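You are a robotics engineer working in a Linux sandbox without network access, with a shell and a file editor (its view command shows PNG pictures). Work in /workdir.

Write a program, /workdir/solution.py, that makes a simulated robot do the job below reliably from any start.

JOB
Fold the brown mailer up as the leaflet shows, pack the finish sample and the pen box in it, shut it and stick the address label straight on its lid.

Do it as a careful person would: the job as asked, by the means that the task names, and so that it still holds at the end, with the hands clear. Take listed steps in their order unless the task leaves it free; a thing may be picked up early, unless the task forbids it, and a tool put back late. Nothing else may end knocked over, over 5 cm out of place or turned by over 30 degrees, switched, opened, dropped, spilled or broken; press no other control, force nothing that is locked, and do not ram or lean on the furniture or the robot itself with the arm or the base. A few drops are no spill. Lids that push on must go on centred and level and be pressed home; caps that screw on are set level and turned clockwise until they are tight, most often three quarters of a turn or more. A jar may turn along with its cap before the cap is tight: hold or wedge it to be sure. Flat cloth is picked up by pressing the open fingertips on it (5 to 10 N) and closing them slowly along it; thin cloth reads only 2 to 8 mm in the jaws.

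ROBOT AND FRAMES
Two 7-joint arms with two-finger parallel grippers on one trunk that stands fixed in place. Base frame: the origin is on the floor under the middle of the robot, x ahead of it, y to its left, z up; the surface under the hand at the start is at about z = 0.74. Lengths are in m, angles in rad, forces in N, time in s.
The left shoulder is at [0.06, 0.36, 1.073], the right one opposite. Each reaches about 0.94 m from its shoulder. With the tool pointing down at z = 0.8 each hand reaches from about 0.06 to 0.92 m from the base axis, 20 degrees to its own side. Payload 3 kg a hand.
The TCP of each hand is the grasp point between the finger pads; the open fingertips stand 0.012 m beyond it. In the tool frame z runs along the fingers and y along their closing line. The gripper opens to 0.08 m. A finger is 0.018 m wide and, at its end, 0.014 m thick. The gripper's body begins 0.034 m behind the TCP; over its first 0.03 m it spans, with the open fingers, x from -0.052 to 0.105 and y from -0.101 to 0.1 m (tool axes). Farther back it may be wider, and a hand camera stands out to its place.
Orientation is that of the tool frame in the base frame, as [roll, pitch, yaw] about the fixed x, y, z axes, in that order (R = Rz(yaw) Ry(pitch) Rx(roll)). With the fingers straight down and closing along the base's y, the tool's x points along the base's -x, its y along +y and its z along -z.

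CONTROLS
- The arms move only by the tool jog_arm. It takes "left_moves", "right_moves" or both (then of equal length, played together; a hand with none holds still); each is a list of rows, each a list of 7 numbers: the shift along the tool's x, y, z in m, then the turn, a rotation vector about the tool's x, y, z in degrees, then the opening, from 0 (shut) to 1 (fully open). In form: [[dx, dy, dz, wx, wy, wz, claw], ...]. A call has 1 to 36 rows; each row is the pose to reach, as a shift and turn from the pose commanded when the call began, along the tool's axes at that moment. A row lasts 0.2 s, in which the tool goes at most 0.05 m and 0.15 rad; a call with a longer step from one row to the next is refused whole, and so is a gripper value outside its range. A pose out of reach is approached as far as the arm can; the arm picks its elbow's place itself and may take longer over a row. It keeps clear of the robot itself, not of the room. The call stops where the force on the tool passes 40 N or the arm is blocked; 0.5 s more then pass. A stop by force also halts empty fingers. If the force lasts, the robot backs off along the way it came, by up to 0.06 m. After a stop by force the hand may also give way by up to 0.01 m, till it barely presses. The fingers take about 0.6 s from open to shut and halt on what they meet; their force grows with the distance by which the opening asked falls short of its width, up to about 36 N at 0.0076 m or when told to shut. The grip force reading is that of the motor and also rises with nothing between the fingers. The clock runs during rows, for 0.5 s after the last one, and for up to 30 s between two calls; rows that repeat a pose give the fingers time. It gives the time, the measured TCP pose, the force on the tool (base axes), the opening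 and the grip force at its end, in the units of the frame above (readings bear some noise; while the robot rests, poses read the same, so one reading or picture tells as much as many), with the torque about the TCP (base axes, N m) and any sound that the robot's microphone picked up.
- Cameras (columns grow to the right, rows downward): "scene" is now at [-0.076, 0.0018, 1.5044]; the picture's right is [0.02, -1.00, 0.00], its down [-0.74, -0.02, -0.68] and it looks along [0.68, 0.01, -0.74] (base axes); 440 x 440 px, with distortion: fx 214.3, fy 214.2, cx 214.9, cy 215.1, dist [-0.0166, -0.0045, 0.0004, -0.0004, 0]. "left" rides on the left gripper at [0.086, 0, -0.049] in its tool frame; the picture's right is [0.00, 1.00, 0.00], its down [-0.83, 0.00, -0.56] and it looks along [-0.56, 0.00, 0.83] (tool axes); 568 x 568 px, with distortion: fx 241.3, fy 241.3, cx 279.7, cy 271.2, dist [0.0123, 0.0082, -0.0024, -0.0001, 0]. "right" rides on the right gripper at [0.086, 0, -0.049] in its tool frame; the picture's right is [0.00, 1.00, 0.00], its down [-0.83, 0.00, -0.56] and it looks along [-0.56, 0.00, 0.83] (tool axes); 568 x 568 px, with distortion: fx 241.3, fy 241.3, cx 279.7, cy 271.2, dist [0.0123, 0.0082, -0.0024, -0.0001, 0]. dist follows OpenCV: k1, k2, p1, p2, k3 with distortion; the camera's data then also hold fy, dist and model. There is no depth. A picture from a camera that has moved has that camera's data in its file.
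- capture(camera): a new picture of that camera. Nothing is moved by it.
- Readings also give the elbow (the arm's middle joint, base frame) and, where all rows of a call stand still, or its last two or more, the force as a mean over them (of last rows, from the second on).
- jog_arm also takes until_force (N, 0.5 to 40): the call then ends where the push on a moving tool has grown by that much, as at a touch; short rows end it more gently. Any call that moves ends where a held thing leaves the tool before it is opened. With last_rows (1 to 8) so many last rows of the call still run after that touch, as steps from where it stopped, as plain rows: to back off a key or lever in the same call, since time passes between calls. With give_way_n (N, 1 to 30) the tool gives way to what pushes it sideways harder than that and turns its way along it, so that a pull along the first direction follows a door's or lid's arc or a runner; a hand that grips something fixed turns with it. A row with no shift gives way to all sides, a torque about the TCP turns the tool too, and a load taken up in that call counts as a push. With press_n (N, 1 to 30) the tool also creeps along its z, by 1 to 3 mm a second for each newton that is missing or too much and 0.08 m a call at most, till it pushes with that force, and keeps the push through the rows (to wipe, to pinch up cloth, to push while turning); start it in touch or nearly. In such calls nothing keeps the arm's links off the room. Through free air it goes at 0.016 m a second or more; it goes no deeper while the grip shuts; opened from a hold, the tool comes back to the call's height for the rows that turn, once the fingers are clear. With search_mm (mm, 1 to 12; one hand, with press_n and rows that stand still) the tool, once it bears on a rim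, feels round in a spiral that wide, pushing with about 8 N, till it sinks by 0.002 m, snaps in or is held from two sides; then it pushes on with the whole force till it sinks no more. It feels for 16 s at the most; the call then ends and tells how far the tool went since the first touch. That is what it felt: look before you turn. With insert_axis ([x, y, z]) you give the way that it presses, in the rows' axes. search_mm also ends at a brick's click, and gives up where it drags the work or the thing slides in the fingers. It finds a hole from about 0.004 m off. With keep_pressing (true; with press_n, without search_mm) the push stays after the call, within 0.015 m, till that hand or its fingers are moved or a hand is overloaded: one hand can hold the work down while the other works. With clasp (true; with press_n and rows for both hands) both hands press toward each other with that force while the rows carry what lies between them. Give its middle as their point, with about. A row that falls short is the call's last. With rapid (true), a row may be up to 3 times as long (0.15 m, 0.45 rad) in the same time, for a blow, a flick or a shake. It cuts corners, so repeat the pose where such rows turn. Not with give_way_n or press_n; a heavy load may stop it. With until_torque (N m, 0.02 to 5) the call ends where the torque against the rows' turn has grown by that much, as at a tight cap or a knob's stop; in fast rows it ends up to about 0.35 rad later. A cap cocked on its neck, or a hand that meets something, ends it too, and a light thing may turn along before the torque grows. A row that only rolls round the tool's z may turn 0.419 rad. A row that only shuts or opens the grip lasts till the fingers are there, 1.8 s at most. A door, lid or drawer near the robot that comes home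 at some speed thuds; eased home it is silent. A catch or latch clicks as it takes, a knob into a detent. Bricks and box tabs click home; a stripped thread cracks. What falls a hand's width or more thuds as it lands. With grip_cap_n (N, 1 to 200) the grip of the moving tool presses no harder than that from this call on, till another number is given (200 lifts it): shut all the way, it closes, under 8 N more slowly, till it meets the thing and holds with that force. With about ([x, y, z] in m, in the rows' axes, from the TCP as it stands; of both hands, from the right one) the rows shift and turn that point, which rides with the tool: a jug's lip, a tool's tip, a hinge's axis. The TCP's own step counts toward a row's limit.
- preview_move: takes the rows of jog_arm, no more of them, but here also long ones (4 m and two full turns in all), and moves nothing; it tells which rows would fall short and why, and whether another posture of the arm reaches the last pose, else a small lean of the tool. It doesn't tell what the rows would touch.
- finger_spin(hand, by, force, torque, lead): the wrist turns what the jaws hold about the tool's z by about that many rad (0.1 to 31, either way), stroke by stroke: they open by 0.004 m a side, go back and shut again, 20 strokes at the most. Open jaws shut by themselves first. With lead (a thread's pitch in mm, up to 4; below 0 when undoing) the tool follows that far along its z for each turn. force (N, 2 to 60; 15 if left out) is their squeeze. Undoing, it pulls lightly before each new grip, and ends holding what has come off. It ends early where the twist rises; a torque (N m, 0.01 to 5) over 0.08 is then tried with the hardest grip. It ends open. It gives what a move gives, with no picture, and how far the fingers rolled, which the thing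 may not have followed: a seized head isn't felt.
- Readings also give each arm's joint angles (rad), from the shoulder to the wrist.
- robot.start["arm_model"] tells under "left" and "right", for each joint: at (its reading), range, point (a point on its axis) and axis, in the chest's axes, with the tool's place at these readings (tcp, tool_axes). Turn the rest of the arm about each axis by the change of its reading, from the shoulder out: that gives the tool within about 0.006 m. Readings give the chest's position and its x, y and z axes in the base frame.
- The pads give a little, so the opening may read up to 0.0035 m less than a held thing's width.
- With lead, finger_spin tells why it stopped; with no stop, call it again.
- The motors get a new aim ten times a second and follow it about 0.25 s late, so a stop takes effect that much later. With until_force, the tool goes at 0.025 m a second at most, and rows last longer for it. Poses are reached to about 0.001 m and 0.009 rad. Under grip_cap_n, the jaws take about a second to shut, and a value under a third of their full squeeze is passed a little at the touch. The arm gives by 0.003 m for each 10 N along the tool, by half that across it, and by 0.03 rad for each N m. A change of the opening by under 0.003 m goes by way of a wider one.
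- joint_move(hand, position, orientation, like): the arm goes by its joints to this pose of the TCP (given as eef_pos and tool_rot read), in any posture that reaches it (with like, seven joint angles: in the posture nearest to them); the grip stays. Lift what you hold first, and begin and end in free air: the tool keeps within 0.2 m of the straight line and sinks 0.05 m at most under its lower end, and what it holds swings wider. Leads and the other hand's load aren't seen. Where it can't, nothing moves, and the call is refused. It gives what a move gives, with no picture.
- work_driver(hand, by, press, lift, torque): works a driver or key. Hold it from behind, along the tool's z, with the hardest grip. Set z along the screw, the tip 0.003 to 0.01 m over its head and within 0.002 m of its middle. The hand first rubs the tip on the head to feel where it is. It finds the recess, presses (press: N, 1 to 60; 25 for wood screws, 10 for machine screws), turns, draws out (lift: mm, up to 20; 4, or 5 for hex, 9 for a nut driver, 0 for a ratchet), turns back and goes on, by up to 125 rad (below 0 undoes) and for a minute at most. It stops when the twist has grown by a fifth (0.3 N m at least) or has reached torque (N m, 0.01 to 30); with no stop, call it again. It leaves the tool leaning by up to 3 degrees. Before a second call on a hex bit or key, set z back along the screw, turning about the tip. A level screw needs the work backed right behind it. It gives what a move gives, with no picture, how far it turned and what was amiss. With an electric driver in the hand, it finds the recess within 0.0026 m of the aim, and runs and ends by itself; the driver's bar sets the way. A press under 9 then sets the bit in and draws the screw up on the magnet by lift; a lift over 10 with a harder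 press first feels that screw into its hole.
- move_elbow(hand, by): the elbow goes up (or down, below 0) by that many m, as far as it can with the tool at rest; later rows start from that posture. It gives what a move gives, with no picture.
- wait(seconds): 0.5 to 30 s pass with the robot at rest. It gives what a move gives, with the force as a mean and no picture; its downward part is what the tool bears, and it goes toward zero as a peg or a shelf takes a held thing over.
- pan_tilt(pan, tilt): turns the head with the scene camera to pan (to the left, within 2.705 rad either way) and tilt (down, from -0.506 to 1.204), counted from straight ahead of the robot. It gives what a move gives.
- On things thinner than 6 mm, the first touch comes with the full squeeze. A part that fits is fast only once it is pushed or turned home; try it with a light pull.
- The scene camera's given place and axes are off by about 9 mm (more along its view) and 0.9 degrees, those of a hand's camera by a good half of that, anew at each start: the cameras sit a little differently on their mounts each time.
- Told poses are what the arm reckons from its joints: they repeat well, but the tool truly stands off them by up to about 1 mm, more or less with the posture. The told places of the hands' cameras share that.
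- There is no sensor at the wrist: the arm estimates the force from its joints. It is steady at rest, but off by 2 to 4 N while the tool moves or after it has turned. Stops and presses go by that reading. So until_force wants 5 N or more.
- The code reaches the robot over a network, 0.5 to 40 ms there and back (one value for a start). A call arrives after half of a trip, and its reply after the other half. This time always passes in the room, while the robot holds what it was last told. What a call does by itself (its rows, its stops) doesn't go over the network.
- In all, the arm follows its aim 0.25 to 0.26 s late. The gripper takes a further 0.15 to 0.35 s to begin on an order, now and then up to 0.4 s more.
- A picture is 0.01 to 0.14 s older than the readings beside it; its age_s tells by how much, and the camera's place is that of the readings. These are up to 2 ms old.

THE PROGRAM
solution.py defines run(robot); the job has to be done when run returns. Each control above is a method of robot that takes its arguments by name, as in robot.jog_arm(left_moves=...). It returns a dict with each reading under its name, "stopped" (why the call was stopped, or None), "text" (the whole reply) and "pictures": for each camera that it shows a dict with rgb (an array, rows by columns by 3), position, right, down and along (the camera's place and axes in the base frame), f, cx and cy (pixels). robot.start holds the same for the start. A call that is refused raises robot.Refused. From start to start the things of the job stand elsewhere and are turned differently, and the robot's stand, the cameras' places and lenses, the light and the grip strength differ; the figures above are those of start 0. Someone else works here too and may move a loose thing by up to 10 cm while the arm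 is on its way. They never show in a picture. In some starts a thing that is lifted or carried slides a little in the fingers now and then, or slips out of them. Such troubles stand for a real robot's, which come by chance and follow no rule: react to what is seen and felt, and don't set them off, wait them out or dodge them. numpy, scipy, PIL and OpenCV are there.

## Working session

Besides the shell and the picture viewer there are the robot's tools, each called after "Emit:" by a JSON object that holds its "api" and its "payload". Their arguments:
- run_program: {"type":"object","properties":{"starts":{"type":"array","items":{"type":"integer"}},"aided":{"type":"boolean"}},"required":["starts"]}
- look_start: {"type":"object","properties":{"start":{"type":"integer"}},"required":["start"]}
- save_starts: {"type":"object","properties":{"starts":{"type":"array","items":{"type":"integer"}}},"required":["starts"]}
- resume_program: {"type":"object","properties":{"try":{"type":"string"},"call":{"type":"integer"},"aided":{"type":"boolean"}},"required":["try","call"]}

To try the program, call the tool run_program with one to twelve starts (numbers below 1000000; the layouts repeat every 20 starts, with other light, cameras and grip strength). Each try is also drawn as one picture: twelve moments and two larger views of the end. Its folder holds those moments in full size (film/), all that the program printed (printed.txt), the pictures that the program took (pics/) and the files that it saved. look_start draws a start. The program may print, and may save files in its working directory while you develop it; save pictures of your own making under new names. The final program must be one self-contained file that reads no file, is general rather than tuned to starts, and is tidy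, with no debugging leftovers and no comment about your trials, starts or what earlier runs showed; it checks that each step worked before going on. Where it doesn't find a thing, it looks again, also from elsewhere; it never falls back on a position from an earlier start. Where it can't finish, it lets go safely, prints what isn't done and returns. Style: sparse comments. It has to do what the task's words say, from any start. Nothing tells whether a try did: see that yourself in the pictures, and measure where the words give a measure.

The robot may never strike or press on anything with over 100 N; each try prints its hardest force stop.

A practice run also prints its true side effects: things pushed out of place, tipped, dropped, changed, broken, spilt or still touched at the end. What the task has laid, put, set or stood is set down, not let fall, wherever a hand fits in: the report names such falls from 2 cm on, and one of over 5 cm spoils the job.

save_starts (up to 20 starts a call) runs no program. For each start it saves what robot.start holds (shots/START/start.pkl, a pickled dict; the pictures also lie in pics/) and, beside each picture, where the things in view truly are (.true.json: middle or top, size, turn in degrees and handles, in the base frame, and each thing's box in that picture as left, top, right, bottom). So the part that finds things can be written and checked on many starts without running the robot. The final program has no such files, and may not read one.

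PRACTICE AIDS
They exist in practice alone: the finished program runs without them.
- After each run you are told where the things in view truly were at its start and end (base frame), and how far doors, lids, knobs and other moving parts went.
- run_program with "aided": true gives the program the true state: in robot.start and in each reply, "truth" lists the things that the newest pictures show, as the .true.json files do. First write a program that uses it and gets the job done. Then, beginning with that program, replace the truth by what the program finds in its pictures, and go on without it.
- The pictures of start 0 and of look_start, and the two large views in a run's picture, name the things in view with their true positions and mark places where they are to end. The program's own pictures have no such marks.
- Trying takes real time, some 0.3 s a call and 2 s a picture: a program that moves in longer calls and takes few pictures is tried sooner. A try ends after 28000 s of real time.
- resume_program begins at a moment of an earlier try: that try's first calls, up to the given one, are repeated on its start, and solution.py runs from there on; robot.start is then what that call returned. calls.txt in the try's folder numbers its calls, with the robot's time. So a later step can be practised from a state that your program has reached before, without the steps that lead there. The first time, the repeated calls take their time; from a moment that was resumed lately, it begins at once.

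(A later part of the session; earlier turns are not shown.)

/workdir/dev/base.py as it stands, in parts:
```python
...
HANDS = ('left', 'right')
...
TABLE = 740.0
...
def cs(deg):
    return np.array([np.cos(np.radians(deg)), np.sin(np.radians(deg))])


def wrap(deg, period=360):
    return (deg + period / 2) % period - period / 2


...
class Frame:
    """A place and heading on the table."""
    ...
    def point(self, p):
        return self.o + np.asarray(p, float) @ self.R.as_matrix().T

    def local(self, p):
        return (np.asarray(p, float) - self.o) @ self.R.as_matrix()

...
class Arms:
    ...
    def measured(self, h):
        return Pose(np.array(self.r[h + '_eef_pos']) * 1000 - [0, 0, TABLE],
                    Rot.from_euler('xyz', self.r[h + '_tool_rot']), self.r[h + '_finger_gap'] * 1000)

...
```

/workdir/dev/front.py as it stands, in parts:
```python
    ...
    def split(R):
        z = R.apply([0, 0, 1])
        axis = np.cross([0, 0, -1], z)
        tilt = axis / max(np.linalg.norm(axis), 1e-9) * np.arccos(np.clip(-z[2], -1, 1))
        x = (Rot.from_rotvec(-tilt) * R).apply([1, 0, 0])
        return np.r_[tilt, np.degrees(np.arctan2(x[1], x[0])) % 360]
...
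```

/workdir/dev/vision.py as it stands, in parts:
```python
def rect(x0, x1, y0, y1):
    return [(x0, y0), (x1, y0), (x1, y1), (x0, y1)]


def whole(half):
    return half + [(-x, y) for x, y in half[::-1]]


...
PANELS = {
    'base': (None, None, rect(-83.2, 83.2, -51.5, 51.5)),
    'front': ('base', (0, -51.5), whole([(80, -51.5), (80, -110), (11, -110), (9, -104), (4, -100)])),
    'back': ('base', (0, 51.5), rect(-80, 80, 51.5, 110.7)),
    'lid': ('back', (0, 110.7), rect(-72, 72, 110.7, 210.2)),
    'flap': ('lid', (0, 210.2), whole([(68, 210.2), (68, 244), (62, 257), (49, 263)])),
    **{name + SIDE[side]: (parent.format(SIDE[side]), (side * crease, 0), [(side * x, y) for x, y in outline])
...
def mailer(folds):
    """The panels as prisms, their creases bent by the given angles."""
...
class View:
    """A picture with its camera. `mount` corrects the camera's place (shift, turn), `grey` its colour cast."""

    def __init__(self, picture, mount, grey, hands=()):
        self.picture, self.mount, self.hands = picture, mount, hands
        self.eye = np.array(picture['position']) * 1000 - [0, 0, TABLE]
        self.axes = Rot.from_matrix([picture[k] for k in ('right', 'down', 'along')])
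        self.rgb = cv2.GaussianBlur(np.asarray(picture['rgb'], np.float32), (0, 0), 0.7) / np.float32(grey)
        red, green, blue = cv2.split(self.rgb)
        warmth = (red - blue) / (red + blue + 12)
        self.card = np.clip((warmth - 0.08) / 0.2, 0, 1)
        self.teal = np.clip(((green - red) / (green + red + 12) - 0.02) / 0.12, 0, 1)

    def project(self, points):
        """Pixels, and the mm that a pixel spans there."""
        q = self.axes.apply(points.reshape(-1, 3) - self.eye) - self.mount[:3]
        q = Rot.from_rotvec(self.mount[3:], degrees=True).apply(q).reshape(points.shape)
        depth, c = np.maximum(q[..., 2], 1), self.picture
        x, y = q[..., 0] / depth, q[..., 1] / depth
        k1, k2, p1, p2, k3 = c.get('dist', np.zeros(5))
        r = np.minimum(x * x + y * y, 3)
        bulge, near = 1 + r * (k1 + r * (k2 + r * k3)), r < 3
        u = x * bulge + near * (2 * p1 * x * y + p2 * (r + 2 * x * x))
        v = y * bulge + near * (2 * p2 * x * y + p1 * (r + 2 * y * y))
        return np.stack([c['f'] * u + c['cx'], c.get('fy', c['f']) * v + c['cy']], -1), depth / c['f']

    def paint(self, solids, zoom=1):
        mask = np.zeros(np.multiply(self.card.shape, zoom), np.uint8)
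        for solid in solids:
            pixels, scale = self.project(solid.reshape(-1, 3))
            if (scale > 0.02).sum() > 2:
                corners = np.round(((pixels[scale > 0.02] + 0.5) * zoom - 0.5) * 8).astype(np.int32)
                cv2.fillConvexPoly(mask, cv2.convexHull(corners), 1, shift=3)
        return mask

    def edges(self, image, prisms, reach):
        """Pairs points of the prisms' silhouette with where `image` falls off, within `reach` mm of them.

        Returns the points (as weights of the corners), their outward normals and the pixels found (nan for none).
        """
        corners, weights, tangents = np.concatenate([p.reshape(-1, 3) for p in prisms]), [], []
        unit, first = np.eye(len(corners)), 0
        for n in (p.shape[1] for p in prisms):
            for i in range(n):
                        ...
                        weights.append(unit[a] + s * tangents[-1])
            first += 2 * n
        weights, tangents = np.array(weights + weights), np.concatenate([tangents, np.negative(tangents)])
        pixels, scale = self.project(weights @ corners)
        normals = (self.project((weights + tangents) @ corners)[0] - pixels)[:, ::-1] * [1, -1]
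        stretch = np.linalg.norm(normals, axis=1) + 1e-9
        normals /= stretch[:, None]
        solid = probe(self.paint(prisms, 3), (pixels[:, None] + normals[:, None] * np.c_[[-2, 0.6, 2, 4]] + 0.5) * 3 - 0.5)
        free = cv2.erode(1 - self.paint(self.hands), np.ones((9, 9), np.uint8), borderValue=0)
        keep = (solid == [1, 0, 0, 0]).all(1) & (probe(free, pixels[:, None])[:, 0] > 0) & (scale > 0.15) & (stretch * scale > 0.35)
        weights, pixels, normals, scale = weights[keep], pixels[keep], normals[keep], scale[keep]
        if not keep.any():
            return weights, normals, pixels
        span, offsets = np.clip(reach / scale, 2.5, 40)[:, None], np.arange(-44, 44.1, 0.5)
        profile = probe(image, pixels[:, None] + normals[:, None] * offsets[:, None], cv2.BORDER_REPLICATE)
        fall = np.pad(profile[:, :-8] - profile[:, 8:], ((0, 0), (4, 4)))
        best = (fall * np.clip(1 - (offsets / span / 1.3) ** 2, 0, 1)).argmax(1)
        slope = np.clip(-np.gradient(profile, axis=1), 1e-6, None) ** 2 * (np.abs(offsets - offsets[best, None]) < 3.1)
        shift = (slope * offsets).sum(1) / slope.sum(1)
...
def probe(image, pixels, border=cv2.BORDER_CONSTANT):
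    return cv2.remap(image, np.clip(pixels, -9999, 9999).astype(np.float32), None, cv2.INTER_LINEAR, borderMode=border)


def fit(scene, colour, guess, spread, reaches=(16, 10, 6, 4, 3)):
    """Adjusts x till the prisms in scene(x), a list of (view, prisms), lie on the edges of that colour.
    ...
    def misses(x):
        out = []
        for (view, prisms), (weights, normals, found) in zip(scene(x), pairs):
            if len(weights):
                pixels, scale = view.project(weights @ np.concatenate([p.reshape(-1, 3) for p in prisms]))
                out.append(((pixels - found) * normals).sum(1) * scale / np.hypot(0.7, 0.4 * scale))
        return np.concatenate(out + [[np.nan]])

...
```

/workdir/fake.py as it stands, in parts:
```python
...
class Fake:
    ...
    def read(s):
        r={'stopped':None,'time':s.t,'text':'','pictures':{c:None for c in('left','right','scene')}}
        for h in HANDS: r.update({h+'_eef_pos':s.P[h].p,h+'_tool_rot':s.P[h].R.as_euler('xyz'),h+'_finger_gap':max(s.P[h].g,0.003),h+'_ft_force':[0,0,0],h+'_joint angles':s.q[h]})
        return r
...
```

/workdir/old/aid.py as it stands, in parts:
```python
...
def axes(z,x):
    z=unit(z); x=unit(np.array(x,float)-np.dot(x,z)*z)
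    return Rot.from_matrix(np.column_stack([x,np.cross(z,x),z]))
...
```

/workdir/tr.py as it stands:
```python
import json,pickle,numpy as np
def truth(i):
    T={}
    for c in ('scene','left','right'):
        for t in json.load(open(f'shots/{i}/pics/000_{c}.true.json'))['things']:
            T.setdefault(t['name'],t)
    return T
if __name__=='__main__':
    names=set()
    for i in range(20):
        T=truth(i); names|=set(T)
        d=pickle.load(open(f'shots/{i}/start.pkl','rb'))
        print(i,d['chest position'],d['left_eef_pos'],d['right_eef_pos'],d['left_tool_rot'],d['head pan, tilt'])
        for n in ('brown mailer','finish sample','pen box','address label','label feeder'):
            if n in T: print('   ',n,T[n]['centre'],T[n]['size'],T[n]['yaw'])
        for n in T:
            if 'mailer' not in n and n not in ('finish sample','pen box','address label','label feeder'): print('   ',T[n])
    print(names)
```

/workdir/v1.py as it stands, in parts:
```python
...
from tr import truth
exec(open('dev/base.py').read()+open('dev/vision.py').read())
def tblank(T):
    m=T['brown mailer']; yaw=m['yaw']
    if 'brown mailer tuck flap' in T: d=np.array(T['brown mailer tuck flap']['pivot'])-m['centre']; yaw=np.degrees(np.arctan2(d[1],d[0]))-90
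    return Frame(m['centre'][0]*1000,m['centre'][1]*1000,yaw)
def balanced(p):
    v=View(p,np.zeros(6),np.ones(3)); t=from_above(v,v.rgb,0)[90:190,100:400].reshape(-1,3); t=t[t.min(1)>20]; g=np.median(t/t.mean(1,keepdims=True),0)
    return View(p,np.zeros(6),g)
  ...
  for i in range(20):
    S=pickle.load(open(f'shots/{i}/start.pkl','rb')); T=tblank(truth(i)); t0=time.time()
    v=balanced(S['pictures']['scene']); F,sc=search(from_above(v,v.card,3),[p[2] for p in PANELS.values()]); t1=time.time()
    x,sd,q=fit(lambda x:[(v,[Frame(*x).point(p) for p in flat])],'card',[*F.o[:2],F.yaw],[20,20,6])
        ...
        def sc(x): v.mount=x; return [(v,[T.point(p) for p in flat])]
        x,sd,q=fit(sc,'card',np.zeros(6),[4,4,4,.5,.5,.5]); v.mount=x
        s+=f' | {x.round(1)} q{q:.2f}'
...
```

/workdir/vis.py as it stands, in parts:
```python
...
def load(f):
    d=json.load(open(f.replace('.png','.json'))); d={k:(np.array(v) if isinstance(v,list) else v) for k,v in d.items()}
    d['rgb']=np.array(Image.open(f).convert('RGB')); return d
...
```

View /workdir/pics/a.png

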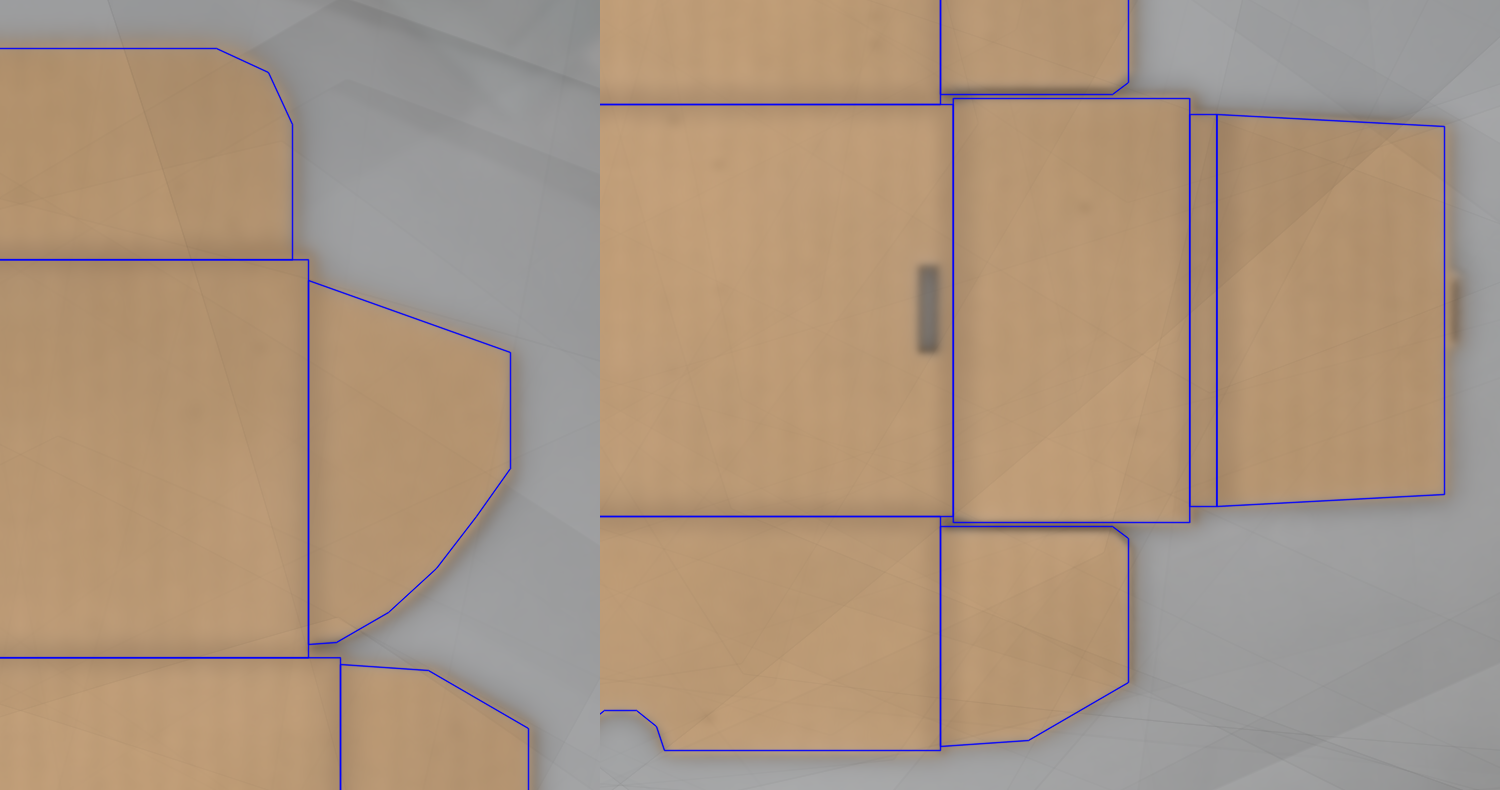

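```bash
cd /workdir && python - <<'E'
s=open('dev/vision.py').read()
s=s.replace('''"""A picture with its camera. `mount` corrects the camera's place (shift, turn), `grey` its colour cast."""''','''"""A picture with its camera.

    `mount` corrects the camera: shift, turn, focal length (%) and how far colours bleed (pixels); `grey` its colour cast.
    """''')
s=s.replace("Rot.from_rotvec(self.mount[3:], degrees=True)","Rot.from_rotvec(self.mount[3:6], degrees=True)")
s=s.replace("depth, c = np.maximum(q[..., 2], 1), self.picture","depth, c = np.maximum(q[..., 2] * (1 - self.mount[6] / 100), 1), self.picture")
s=s.replace("out.append(((pixels - found) * normals).sum(1) * scale / np.hypot(0.7, 0.4 * scale))","out.append((((pixels - found) * normals).sum(1) + view.mount[7]) * scale / np.hypot(0.7, 0.4 * scale))")
open('dev/vision.py','w').write(s)
E
sed -i 's/np.zeros(6)/np.zeros(8)/g; s/\[4,4,4,.5,.5,.5\]/[4,4,8,.5,.5,.5,.5,1]/' v1.py
cat > v2.py <<'E'
from v1 import *
flat=mailer({}); C=np.concatenate([p.reshape(-1,3) for p in flat]); R={}; XS=[]
for i in range(20):
    S=pickle.load(open(f'shots/{i}/start.pkl','rb')); T=tblank(truth(i))
    for h in HANDS:
        v=balanced(S['pictures'][h])
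        def sc(x): v.mount=x; return [(v,[T.point(p) for p in flat])]
        x,sd,q=fit(sc,'card',np.zeros(8),[4,4,8,.5,.5,.5,2,1]); v.mount=x
        if q<0.8 or sd[:2].max()>2.8: continue
        XS.append(np.r_[x,sd[6]])
        w,n,f=v.edges(v.card,[T.point(p) for p in flat],4); px,s=v.project(T.point(w@C)); r=-(((px-f)*n).sum(1)+x[7])*s
        for wi,ri in zip(w,r):
            k=np.nonzero(wi)[0]; e=sorted((abs(C[j,0]),C[j,1],wi[j]) for j in k)
            if np.isfinite(ri): R.setdefault((*e[0][:2],*e[1][:2]),[]).append((e[1][2],ri))
for k,v in sorted(R.items(),key=lambda k:k[0][1]):
    v=np.array(v)
    if len(v)>15: p=np.polyfit(v[:,0],v[:,1],1) if np.ptp(v[:,0])>0.4 else [0,v[:,1].mean()]; print([float(a) for a in k],len(v),'out by %.1f .. %.1f sd %.1f'%(p[1],p[0]+p[1],v[:,1].std()))
print(np.mean(XS,0).round(2),np.std(XS,0).round(2))
E
python v2.py
```

```text
[11.0, -110.0, 80.0, -110.0] 461 out by 0.1 .. 0.4 sd 0.3
[80.0, -109.0, 102.0, -107.5] 180 out by -0.5 .. -0.7 sd 0.3
[102.0, -107.5, 127.0, -93.0] 256 out by -0.3 .. -0.2 sd 0.3
[127.0, -93.0, 127.0, -57.0] 419 out by 0.2 .. -0.0 sd 0.4
[83.2, -53.0, 142.3, -53.0] 193 out by -0.1 .. -0.1 sd 0.4
[142.3, -53.0, 142.3, 53.0] 83 out by 1.1 .. 1.4 sd 0.6
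[142.3, -49.0, 149.1, -49.0] 56 out by -0.1 .. -0.1 sd 0.4
[149.1, -49.0, 206.0, -46.0] 706 out by -0.5 .. -0.2 sd 0.4
[206.0, -46.0, 206.0, 46.0] 1267 out by 0.5 .. 0.6 sd 1.0
[142.3, 49.0, 149.1, 49.0] 69 out by 0.1 .. 0.1 sd 0.4
[149.1, 49.0, 206.0, 46.0] 821 out by -0.1 .. -0.1 sd 0.3
[83.2, 53.0, 142.3, 53.0] 242 out by 0.2 .. 0.2 sd 0.3
[127.0, 57.0, 127.0, 93.0] 573 out by -0.0 .. 0.3 sd 0.3
[102.0, 107.5, 127.0, 93.0] 416 out by 0.1 .. 0.1 sd 0.3
[80.0, 109.0, 102.0, 107.5] 346 out by 0.1 .. -0.2 sd 0.3
[72.0, 110.7, 72.0, 210.2] 46 out by 1.9 .. 0.8 sd 0.8
[79.0, 114.5, 92.0, 122.0] 188 out by -0.3 .. 1.0 sd 0.6
[92.0, 122.0, 104.0, 133.0] 193 out by 0.7 .. 1.2 sd 0.6
[104.0, 133.0, 114.0, 146.0] 178 out by 0.8 .. 1.2 sd 0.6
[114.0, 146.0, 122.5, 158.0] 176 out by 1.0 .. -0.0 sd 0.4
[122.5, 158.0, 122.5, 187.0] 401 out by -0.7 .. -0.6 sd 0.3
[72.0, 205.0, 122.5, 187.0] 732 out by -0.4 .. -0.5 sd 0.3
[72.0, 210.2, 72.0, 210.2] 19 out by 1.5 .. 1.5 sd 0.7
[68.0, 210.2, 68.0, 244.0] 434 out by -0.4 .. -0.9 sd 0.6
[62.0, 257.0, 68.0, 244.0] 218 out by 0.0 .. -0.2 sd 0.6
[49.0, 263.0, 62.0, 257.0] 168 out by 0.5 .. -0.0 sd 0.5
[49.0, 263.0, 49.0, 263.0] 639 out by 0.7 .. 0.3 sd 0.3
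[ 1.06  0.12 -0.92  0.06  0.03  0.04  0.11 -0.56  1.2 ] [2.08 2.62 5.81 0.27 0.21 0.33 0.9  0.24 0.21]
```

```bash
cd /workdir && sed -i 's/^WING = .*/WING = [(72, 114), (79, 114.5), (92.5, 121.3), (105, 132.4), (115, 145.4), (122, 158), (122, 186.6), (72, 204.5)]/; s/whole(\[(68, 210.2), (68, 244), (62, 257), (49, 263)\])/whole([(67.5, 210.2), (67.5, 244), (62, 257), (49, 263.4)])/' dev/vision.py && cat > v2.py <<'E'
from v1 import *
rows=[]
for n,h,z in(('pen box','left',17),('finish sample','left',17),('address label','right',75),('pen box','scene',17),('finish sample','scene',17),('address label','scene',75)):
    ims=[]
    for i in (0,1,4,7,9,12,14,15,18,19):
        S=pickle.load(open(f'shots/{i}/start.pkl','rb')); t=truth(i)[n]; F=Frame(t['centre'][0]*1000,t['centre'][1]*1000,t['yaw']); v=balanced(S['pictures'][h])
        X,Y=np.meshgrid(np.arange(-80,80,1.),np.arange(60,-60,-1.)); ims.append(probe(v.rgb,v.project(F.point(np.dstack([X,Y,X*0+z])))[0]))
    rows.append(np.hstack(ims))
cv2.imwrite('pics/a.png',np.vstack(rows)[...,::-1].clip(0,255).astype(np.uint8))
E
python v2.py
```

```text
(no output)
```

View /workdir/pics/a.png

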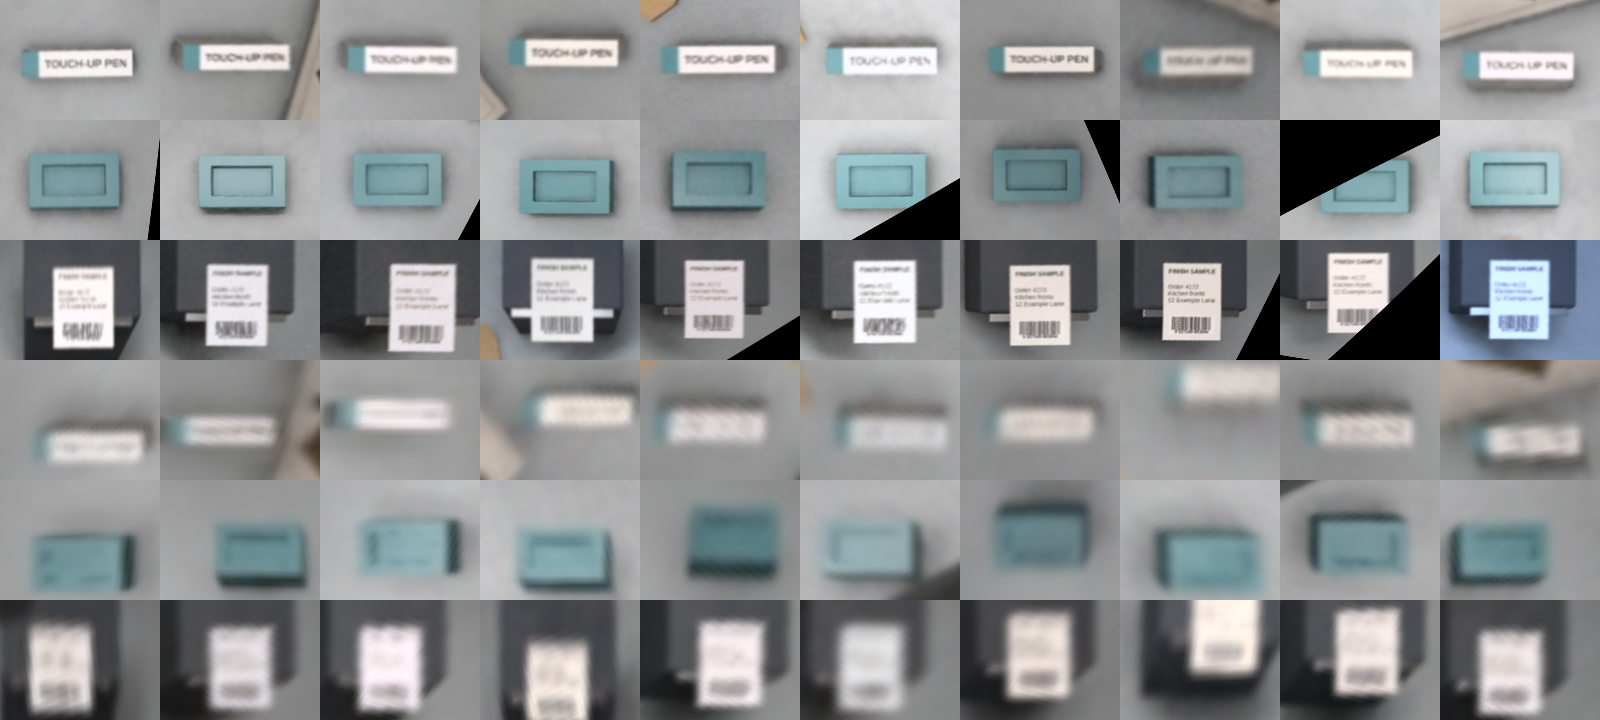

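```bash
cd /workdir && python - <<'E'
s=open('dev/vision.py').read()
a=s.index("    def __init__(self, picture, mount"); b=s.index("    def edges(")
s=s[:a]+'''    def __init__(self, picture, mount, grey, hands=()):
        self.picture, self.mount, self.hands = picture, mount, hands
        self.eye = np.array(picture['position']) * 1000 - [0, 0, TABLE]
        self.axes = Rot.from_matrix([picture[k] for k in ('right', 'down', 'along')]).as_matrix()
        self.K = np.array([[picture['f'], 0, picture['cx']], [0, picture.get('fy', picture['f']), picture['cy']], [0, 0, 1]])
        rgb = cv2.undistort(np.asarray(picture['rgb'], np.float32), self.K, np.array(picture.get('dist', np.zeros(5)), float))
        self.valid = cv2.erode(np.uint8(rgb.max(2) > 0), np.ones((5, 5), np.uint8), borderValue=0)
        self.rgb = cv2.GaussianBlur(rgb, (0, 0), 0.6) / np.float32(grey)
        red, green, blue = cv2.split(self.rgb)
        self.card = np.clip(((red - blue) / (red + blue + 12) - 0.08) / 0.2, 0, 1)
        self.teal = np.clip(((green - red) / (green + red + 12) - 0.02) / 0.1, 0, 1)
        self.light = cv2.morphologyEx(3 * np.log(red + 12), cv2.MORPH_CLOSE, np.ones((5, 5), np.uint8))

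    def project(self, points):
        """Pixels, and the mm that a pixel spans there."""
        q = ((points - self.eye) @ self.axes.T - self.mount[:3]) @ Rot.from_rotvec(self.mount[3:6], degrees=True).as_matrix().T
        depth = np.maximum(q[..., 2] * (1 - self.mount[6] / 100), 5)
        return q[..., :2] / depth[..., None] * np.diag(self.K)[:2] + self.K[:2, 2], depth / self.K[0, 0]

    def paint(self, solids, zoom=1):
        mask = np.zeros(np.multiply(self.card.shape, zoom), np.uint8)
        for solid in solids:
            pixels, scale = self.project(solid.reshape(-1, 3))
            if scale.max() > 0.05:
                corners = np.round(((np.clip(pixels, -9999, 9999) + 0.5) * zoom - 0.5) * 8).astype(np.int32)
                cv2.fillConvexPoly(mask, cv2.convexHull(corners), 1, shift=3)
        return mask

    def clear(self):
        return cv2.erode(self.valid * (1 - self.paint(self.hands)), np.ones((7, 7), np.uint8))

    def at(self, image, points):
        """The image's values at these points; nan where they are out of view or behind a hand."""
        pixels = self.project(points)[0]
        values = probe(image, pixels)
        values[probe(self.clear(), pixels) == 0] = np.nan
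        return values

'''+s[b:]
s=s.replace("        free = cv2.erode(1 - self.paint(self.hands), np.ones((9, 9), np.uint8), borderValue=0)\n","")
s=s.replace("        keep = (solid == [1, 0, 0, 0]).all(1) & (probe(free, pixels[:, None])[:, 0] > 0) & (scale > 0.15) & (stretch * scale > 0.35)\n","        keep = (solid == [1, 0, 0, 0]).all(1) & (scale > 0.15) & (stretch * scale > 0.35)\n        keep &= probe(self.clear(), pixels[:, None])[:, 0] > 0\n")
s=s[:s.index("GRID = ")]+'''def grid(x0, x1, y0, y1, z, step=3):
    return np.mgrid[x0:x1:step, y0:y1:step, z:z + 1][..., 0].transpose(1, 2, 0).astype(float)


def search(view, places, layers):
    """Where on a grid of places, and how turned, each layer's outlines stand out best in its image; and how much."""
    size = int(max(np.linalg.norm(o, axis=1).max() for _, outlines in layers for o in outlines) / 3) + 6
    plans = [view.at(image, places) for image, _ in layers]
    known, plans, best = np.float32(np.isfinite(plans[0])), np.nan_to_num(plans), (0.0, None)

    def mean(plan, mask):
        total, share = (cv2.filter2D(image, -1, mask / mask.sum(), borderType=cv2.BORDER_CONSTANT) for image in (plan, known))
        return total / np.where(share > 0.6, share, np.nan)

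    for yaw in range(-180, 180, 6):
        match = np.inf
        for plan, (_, outlines) in zip(plans, layers):
            inside = np.zeros((2 * size + 1, 2 * size + 1), np.float32)
            for outline in outlines:
                corners = (np.array(outline) @ [cs(yaw), cs(yaw + 90)] / 3 + size)[:, ::-1]
                cv2.fillPoly(inside, [np.round(corners * 8).astype(np.int32)], 1, shift=3)
            around = cv2.dilate(inside, cv2.getStructuringElement(cv2.MORPH_ELLIPSE, (7, 7))) - inside
            contrast = np.clip(np.nan_to_num(mean(plan, inside) - mean(plan, around)), 1e-3, None)
            match = 1 / (1 / match + 1 / (len(layers) * contrast))
        if match.max() > best[0]:
            best = match.max(), Frame(*places.reshape(-1, 3)[match.argmax(), :2], yaw)
    return best


BLANK = [outline for _, _, outline in PANELS.values()]
SAMPLE = rect(-45, 45, -27, 27)
PEN_BODY, PEN_BAND = rect(-38, 55, -13, 13), rect(-54, -39, -12, 12)
LABEL = rect(-30, 30, -40, 40)
FEEDER = whole([(32, 42), (32, -8), (60, -8), (60, 102)])


def spot(view, name, places):
    return search(view, places, {
        'mailer': [(view.card, BLANK)],
        'finish sample': [(view.teal, [SAMPLE])],
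        'pen box': [(view.light, [PEN_BODY]), (view.teal, [PEN_BAND])],
        'address label': [(view.light / 3, [LABEL]), (-view.light / 3, [FEEDER])]}[name])


def table_edge(views):
    """A frame on the table's near edge, its y pointing across the table."""
    places = grid(165, 460, -400, 500, 0, 1)[:, ::5]
    rises = [np.clip(np.nan_to_num(plan[4:] - plan[:-4]), 0, 2) for plan in (view.at(view.light, places) for view in views)]
    rise, best = np.float32(sum(rises)), (0.0, None)
    for turn in np.arange(-12, 12, 0.1):
        rows = np.arange(len(rise))[:, None] - np.tan(np.radians(turn)) * places[0, :, 1]
        score = probe(rise, np.dstack(np.broadcast_arrays(np.arange(rise.shape[1]), rows))).mean(1)
        score = np.convolve(score, [0.25, 0.5, 0.25], 'same')
        if score.max() > best[0]:
            best = score.max(), Frame(places[score.argmax() + 2, 0, 0], 0, turn - 90)
    return best
'''
open('dev/vision.py','w').write(s)
s=open('v1.py').read()
s=s[:s.index("def balanced")]+'''def balanced(p,F=None):
    v=View(p,np.zeros(8),np.ones(3)); P=grid(370,660,-500,500,0,6); t=v.at(v.rgb,P)
    if F: t[np.linalg.norm(P-F.point([0,45,0]),axis=2)<240]=np.nan
    t=t.reshape(-1,3); g=np.nanmedian(t/t.mean(1,keepdims=True),0)
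    return View(p,np.zeros(8),g if np.isfinite(g).all() else np.ones(3))
def tf(t): return Frame(t['centre'][0]*1000,t['centre'][1]*1000,t['yaw'])
if __name__=='__main__':
  flat=mailer({})
  for i in range(20):
    S=pickle.load(open(f'shots/{i}/start.pkl','rb')); TT=truth(i); T=tblank(TT); t0=time.time()
    v=balanced(S['pictures']['scene']); sc,F=spot(v,'mailer',grid(100,940,-600,600,3)); s=f'{i:2d} {sc:.2f}'
    x0=np.r_[v.axes@(T.o-F.o),np.zeros(5)]
    def scn(x): v.mount=x; return [(v,[T.point(p) for p in flat])]
    x,sd,q=fit(scn,'card',x0,[8,8,16,.8,.8,.8,.3,.3],(24,16,12,10)); v.mount=x; s+=f' q{q:.2f}'
    for n,z in(('finish sample',17),('pen box',17),('address label',75)):
        sc,F=spot(v,n,grid(200,860,-700,640,z)); t=tf(TT[n]); s+=f' | {sc:.2f} {F.o[0]-t.o[0]:3.0f} {F.o[1]-t.o[1]:3.0f} {wrap(F.yaw-t.yaw,180 if z==17 else 360):3.0f}'
    sc,E=table_edge([v]); s+=f' | edge {sc:.2f} {E.o[0]:.0f} {E.yaw:.1f}'
    if 'leaflet' in TT: s+=f" leaf {E.local(tf(TT['leaflet']).o)[:2].round()} {TT['leaflet']['yaw']}"
    print(s,'%.1fs'%(time.time()-t0))
'''
open('v1.py','w').write(s)
E
python v1.py
```

```text
 0 0.63 q0.92 | 0.72  -2  -2  -2 | 0.49   6   3  -2 | 0.74   0  -1 179 | edge 0.97 347 -90.4 7.0s
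 1 0.62 q0.99 | 0.70  -6  -3   3 | 0.55  -3  -1   1 | 0.46  -5   9 124 | edge 1.13 345 -90.0 7.0s
 2 0.61 q0.99 | 0.70  -9  -1  -3 | 0.69  -1   1   1 | 0.51  -9  -3  96 | edge 1.00 294 -89.9 7.1s
 3 0.62 q0.98 | 0.66  -8  -2  -6 | 0.50   1   1   3 | 0.54   0   3 138 | edge 1.04 293 -90.2 7.1s
 4 0.62 q0.95 | 0.61  -8  -3   2 | 0.55  -3   0  -1 | 0.48  -1   4 116 | edge 0.83 297 -89.8 7.0s
 5 0.66 q0.99 | 0.64 -10  -2   0 | 0.56  -2  -1  -1 | 0.52   0   2  -1 | edge 0.89 244 -90.0 leaf [ 98. 556.] -91.0 7.0s
 6 0.62 q0.99 | 0.66  -4  -5   2 | 0.49   0   0   0 | 0.38  -8  11 121 | edge 0.98 245 -90.5 leaf [ 63. 534.] -88.0 7.3s
 7 0.62 q0.99 | 0.67  -5  -3  -6 | 0.52   3  -3   3 | 0.60  -1   0 -176 | edge 1.01 296 -90.3 7.1s
 8 0.64 q0.99 | 0.47  -8  -3  -1 | 0.54  -6   0   1 | 0.45   6  16  93 | edge 0.89 245 -90.0 7.0s
 9 0.60 q0.91 | 0.63  -7  -8   7 | 0.51   1   0  -1 | 0.47   9   8  89 | edge 0.79 297 -90.2 7.1s
10 0.59 q0.99 | 0.53  -7  -3  -5 | 0.58  -1  -2  -2 | 0.44   5  14  87 | edge 1.02 244 -90.0 leaf [100. 564.] -90.0 7.2s
11 0.52 q0.99 | 0.70  -7  -4   6 | 0.65   1  -2  -3 | 0.55  -2  -2  -2 | edge 0.98 293 -90.1 leaf [ 81. 565.] -87.0 7.2s
12 0.62 q0.99 | 0.41  -6  -3   0 | 0.40   2   4  -2 | 0.40 -302 -308 -34 | edge 0.76 293 -90.1 6.9s
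13 0.50 q0.86 | 0.56  -5 -10  -2 | 0.51   4  -3   2 | 0.53  -2   2 -180 | edge 0.88 298 -90.4 leaf [ 87. 528.] -91.0 7.3s
14 0.63 q0.94 | 0.64  -9  -6   6 | 0.38   1   3   2 | 0.47  -8  -7  94 | edge 0.79 294 -89.8 7.8s
15 0.44 q0.87 | 0.68  -6 -10   0 | 0.44  -2  -1   0 | 0.51  -2   3 169 | edge 0.51 345 -90.4 7.7s
16 0.59 q0.99 | 0.74  -4  -4  -2 | 0.55   2   3  -2 | 0.61  -1   1  -2 | edge 0.94 242 -90.3 leaf [-11. 573.] -94.0 7.6s
17 0.62 q0.99 | 0.70 -13  -3  -1 | 0.51  -6  -3  -1 | 0.49   0   4 123 | edge 0.98 294 -89.5 7.5s
18 0.56 q0.93 | 0.67  -7  -2   2 | 0.59   2   0  -2 | 0.54  -3   3 126 | edge 0.90 345 -90.3 6.7s
19 0.65 q0.99 | 0.67  -8  -2   2 | 0.61  -3   2  -1 | 0.50  -3   8 127 | edge 1.03 344 -90.0 leaf [  7. 537.] -91.0 6.6s
```

```bash
cd /workdir && python - <<'E'
s=open('dev/vision.py').read()
s=s.replace("        self.card = np.clip(((red - blue) / (red + blue + 12) - 0.08) / 0.2, 0, 1)\n","        warmth = (red - blue) / (red + blue + 12)\n        self.card, self.paper = np.clip((warmth - 0.08) / 0.2, 0, 1), np.clip(warmth / 0.04, 0, 2)\n")
s=s.replace("FEEDER = whole([(32, 42), (32, -8), (60, -8), (60, 102)])\n","")
s=s.replace("[(view.light / 3, [LABEL]), (-view.light / 3, [FEEDER])]","[(view.light / 4, [LABEL])]")
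s=s[:s.index("def table_edge")]+'''def border(views, colour, near, far):
    """The line across the table where that colour sets in: a frame on it, y pointing away, and its ends along x."""
    places = grid(int(near), int(far), -400, 500, 0, 1)[:, ::5]
    plans = [view.at(getattr(view, colour), places) for view in views]
    rise = np.float32(sum(np.clip(np.nan_to_num(plan[6:] - plan[:-6]), -2, 2) for plan in plans))
    rise, best = cv2.GaussianBlur(rise, (3, 7), 0), (0.0, None, None)
    for turn in np.arange(-12, 12, 0.1):
        rows = np.arange(len(rise))[:, None] - np.tan(np.radians(turn)) * places[0, :, 1]
        lines = probe(rise, np.dstack(np.broadcast_arrays(np.arange(rise.shape[1]), rows)))
        row = lines.sum(1).argmax()
        if lines[row].sum() > best[0]:
            best = lines[row].sum(), Frame(places[row + 3, 0, 0], 0, turn - 90), -places[0, lines[row] > 0.4, 1]
    _, line, along = best
    return (line, along.min(), along.max()) if line and len(along) > 30 else None
'''
open('dev/vision.py','w').write(s)
s=open('v1.py').read()
s=s[:s.index("    for n,z in((")]+'''    sc,F=spot(v,'address label',grid(300,860,-700,0,75)); t=tf(TT['address label']); s+=f' | {sc:.2f} {F.o[0]-t.o[0]:3.0f} {F.o[1]-t.o[1]:3.0f} {wrap(F.yaw-t.yaw,180):3.0f}'
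    E,a,b=border([v],'light',165,460); s+=f' | edge {E.o[0]:.0f} {E.yaw:.1f}'; vs=[v]
    for h in HANDS:
        w=balanced(S['pictures'][h],T)
        def sc(x): w.mount=x; return [(w,[T.point(p) for p in flat])]
        w.mount=fit(sc,'card',np.zeros(8),[4,4,8,.5,.5,.5,.3,.5])[0]; vs.append(w)
    P=Arms.measured(type('a',(),{'r':S}),h); s+=' cam %s %s'%(P.R.inv().apply(w.eye-P.p).round(),P.R.inv().apply(w.axes[2]).round(2))+' f%.0f'%w.K[0,0]+str(w.card.shape)
    for u in(vs[:1],vs):
        r=border(u,'paper',E.o[0]+350,E.o[0]+600); s+=' | %.0f %.0f %.0f %.0f'%(r[0].o[0],r[0].yaw,*r[1:]) if r else ' | none'
    if 'leaflet' in TT: s+=f" leaf {TT['leaflet']['centre'][:2]} {TT['leaflet']['yaw']}"
    print(s)
'''
open('v1.py','w').write(s)
E
python v1.py 2>/dev/null
```

```text
 0 0.63 q0.92 | 0.70  -2  -1  -1 | edge 347 -90.3 cam [ 86.   1. -49.] [-0.56  0.    0.83] f241(568, 568) | none | 809 -89 -200 230
 1 0.62 q0.99 | 0.46  -1   3   4 | edge 345 -90.0 cam [ 85.   0. -49.] [-0.56 -0.    0.83] f241(568, 568) | none | 823 -89 -295 140
 2 0.61 q0.99 | 0.55   1   0   0 | edge 294 -89.9 cam [ 86.   1. -48.] [-0.56 -0.    0.83] f241(568, 568) | 735 -86 -75 330 | 735 -86 -85 345
 3 0.62 q0.98 | 0.55  -2   0  -6 | edge 293 -90.2 cam [ 87.   0. -49.] [-0.56 -0.    0.83] f241(568, 568) | 777 -89 -245 155 | 780 -89 -260 175
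 4 0.62 q0.95 | 0.51   3   4  -4 | edge 297 -89.8 cam [ 86.  -0. -49.] [-0.56 -0.    0.83] f241(568, 568) | none | 756 -89 -160 270
 5 0.66 q0.99 | 0.59   1   2  -1 | edge 244 -90.0 cam [ 86.  -1. -49.] [-0.56  0.    0.83] f241(568, 568) | 707 -91 -105 270 | 707 -91 -120 310 leaf [0.8, -0.098] -91.0
 6 0.62 q0.99 | 0.40  -1  -1   1 | edge 245 -90.5 cam [ 86.  -1. -49.] [-0.56  0.    0.83] f241(568, 568) | none | 682 -88 -145 290 leaf [0.778, -0.068] -88.0
 7 0.62 q0.99 | 0.59  -3   0  -2 | edge 296 -90.3 cam [ 86.  -0. -49.] [-0.56  0.    0.83] f241(568, 568) | 780 -89 -125 255 | 782 -89 -170 270
 8 0.64 q0.99 | 0.48   1   1   3 | edge 245 -89.9 cam [ 85.  -0. -49.] [-0.56  0.    0.83] f241(568, 568) | 705 -99 -40 240 | 704 -98 -170 255
 9 0.60 q0.91 | 0.48   4  -1  -1 | edge 297 -90.2 cam [ 86.   0. -49.] [-0.56 -0.    0.83] f241(568, 568) | none | 758 -102 -495 285
10 0.59 q0.99 | 0.47   3  -1  -3 | edge 244 -90.0 cam [ 86.  -0. -49.] [-0.56  0.    0.83] f241(568, 568) | 714 -89 -55 275 | 713 -90 -115 315 leaf [0.808, -0.1] -90.0
11 0.52 q0.99 | 0.59  -1  -2  -2 | edge 293 -90.1 cam [ 86.  -0. -49.] [-0.56  0.    0.83] f241(568, 568) | 759 -88 -110 285 | 759 -87 -130 300 leaf [0.858, -0.082] -87.0
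12 0.62 q0.99 | 0.39  -1   1   2 | edge 293 -90.0 cam [ 87.  -0. -49.] [-0.56  0.    0.83] f241(568, 568) | none | 746 -80 -190 235
13 0.50 q0.86 | 0.54  -1   2  -6 | edge 297 -90.5 cam [ 87.  -1. -49.] [-0.56 -0.    0.83] f241(568, 568) | 731 -90 -85 295 | 732 -91 -125 305 leaf [0.825, -0.091] -91.0
14 0.63 q0.94 | 0.53   2   2  -2 | edge 294 -89.8 cam [ 87.  -0. -49.] [-0.56  0.    0.83] f241(568, 568) | none | 731 -102 -240 175
15 0.44 q0.87 | 0.53  -4   0  -5 | edge 345 -90.4 cam [ 86.  -1. -49.] [-0.56  0.    0.83] f241(568, 568) | none | 813 -94 -145 285
16 0.59 q0.99 | 0.64  -3   1  -2 | edge 242 -90.3 cam [ 86.   1. -49.] [-0.56 -0.    0.83] f241(568, 568) | 720 -95 -135 190 | 720 -94 -230 200 leaf [0.815, 0.008] -94.0
17 0.62 q0.99 | 0.52   4   1   3 | edge 294 -89.5 cam [ 85.   0. -49.] [-0.56 -0.    0.83] f241(568, 568) | 758 -90 -135 265 | 761 -91 -160 275
18 0.56 q0.93 | 0.57  -2   0   0 | edge 346 -90.2 cam [ 86.  -0. -49.] [-0.56  0.    0.83] f241(568, 568) | 806 -94 -150 255 | 805 -94 -160 265
19 0.65 q0.99 | 0.49   1   2  -5 | edge 345 -90.0 cam [ 86.   0. -49.] [-0.56  0.    0.83] f241(568, 568) | none | 786 -91 -215 220 leaf [0.881, -0.007] -91.0
```

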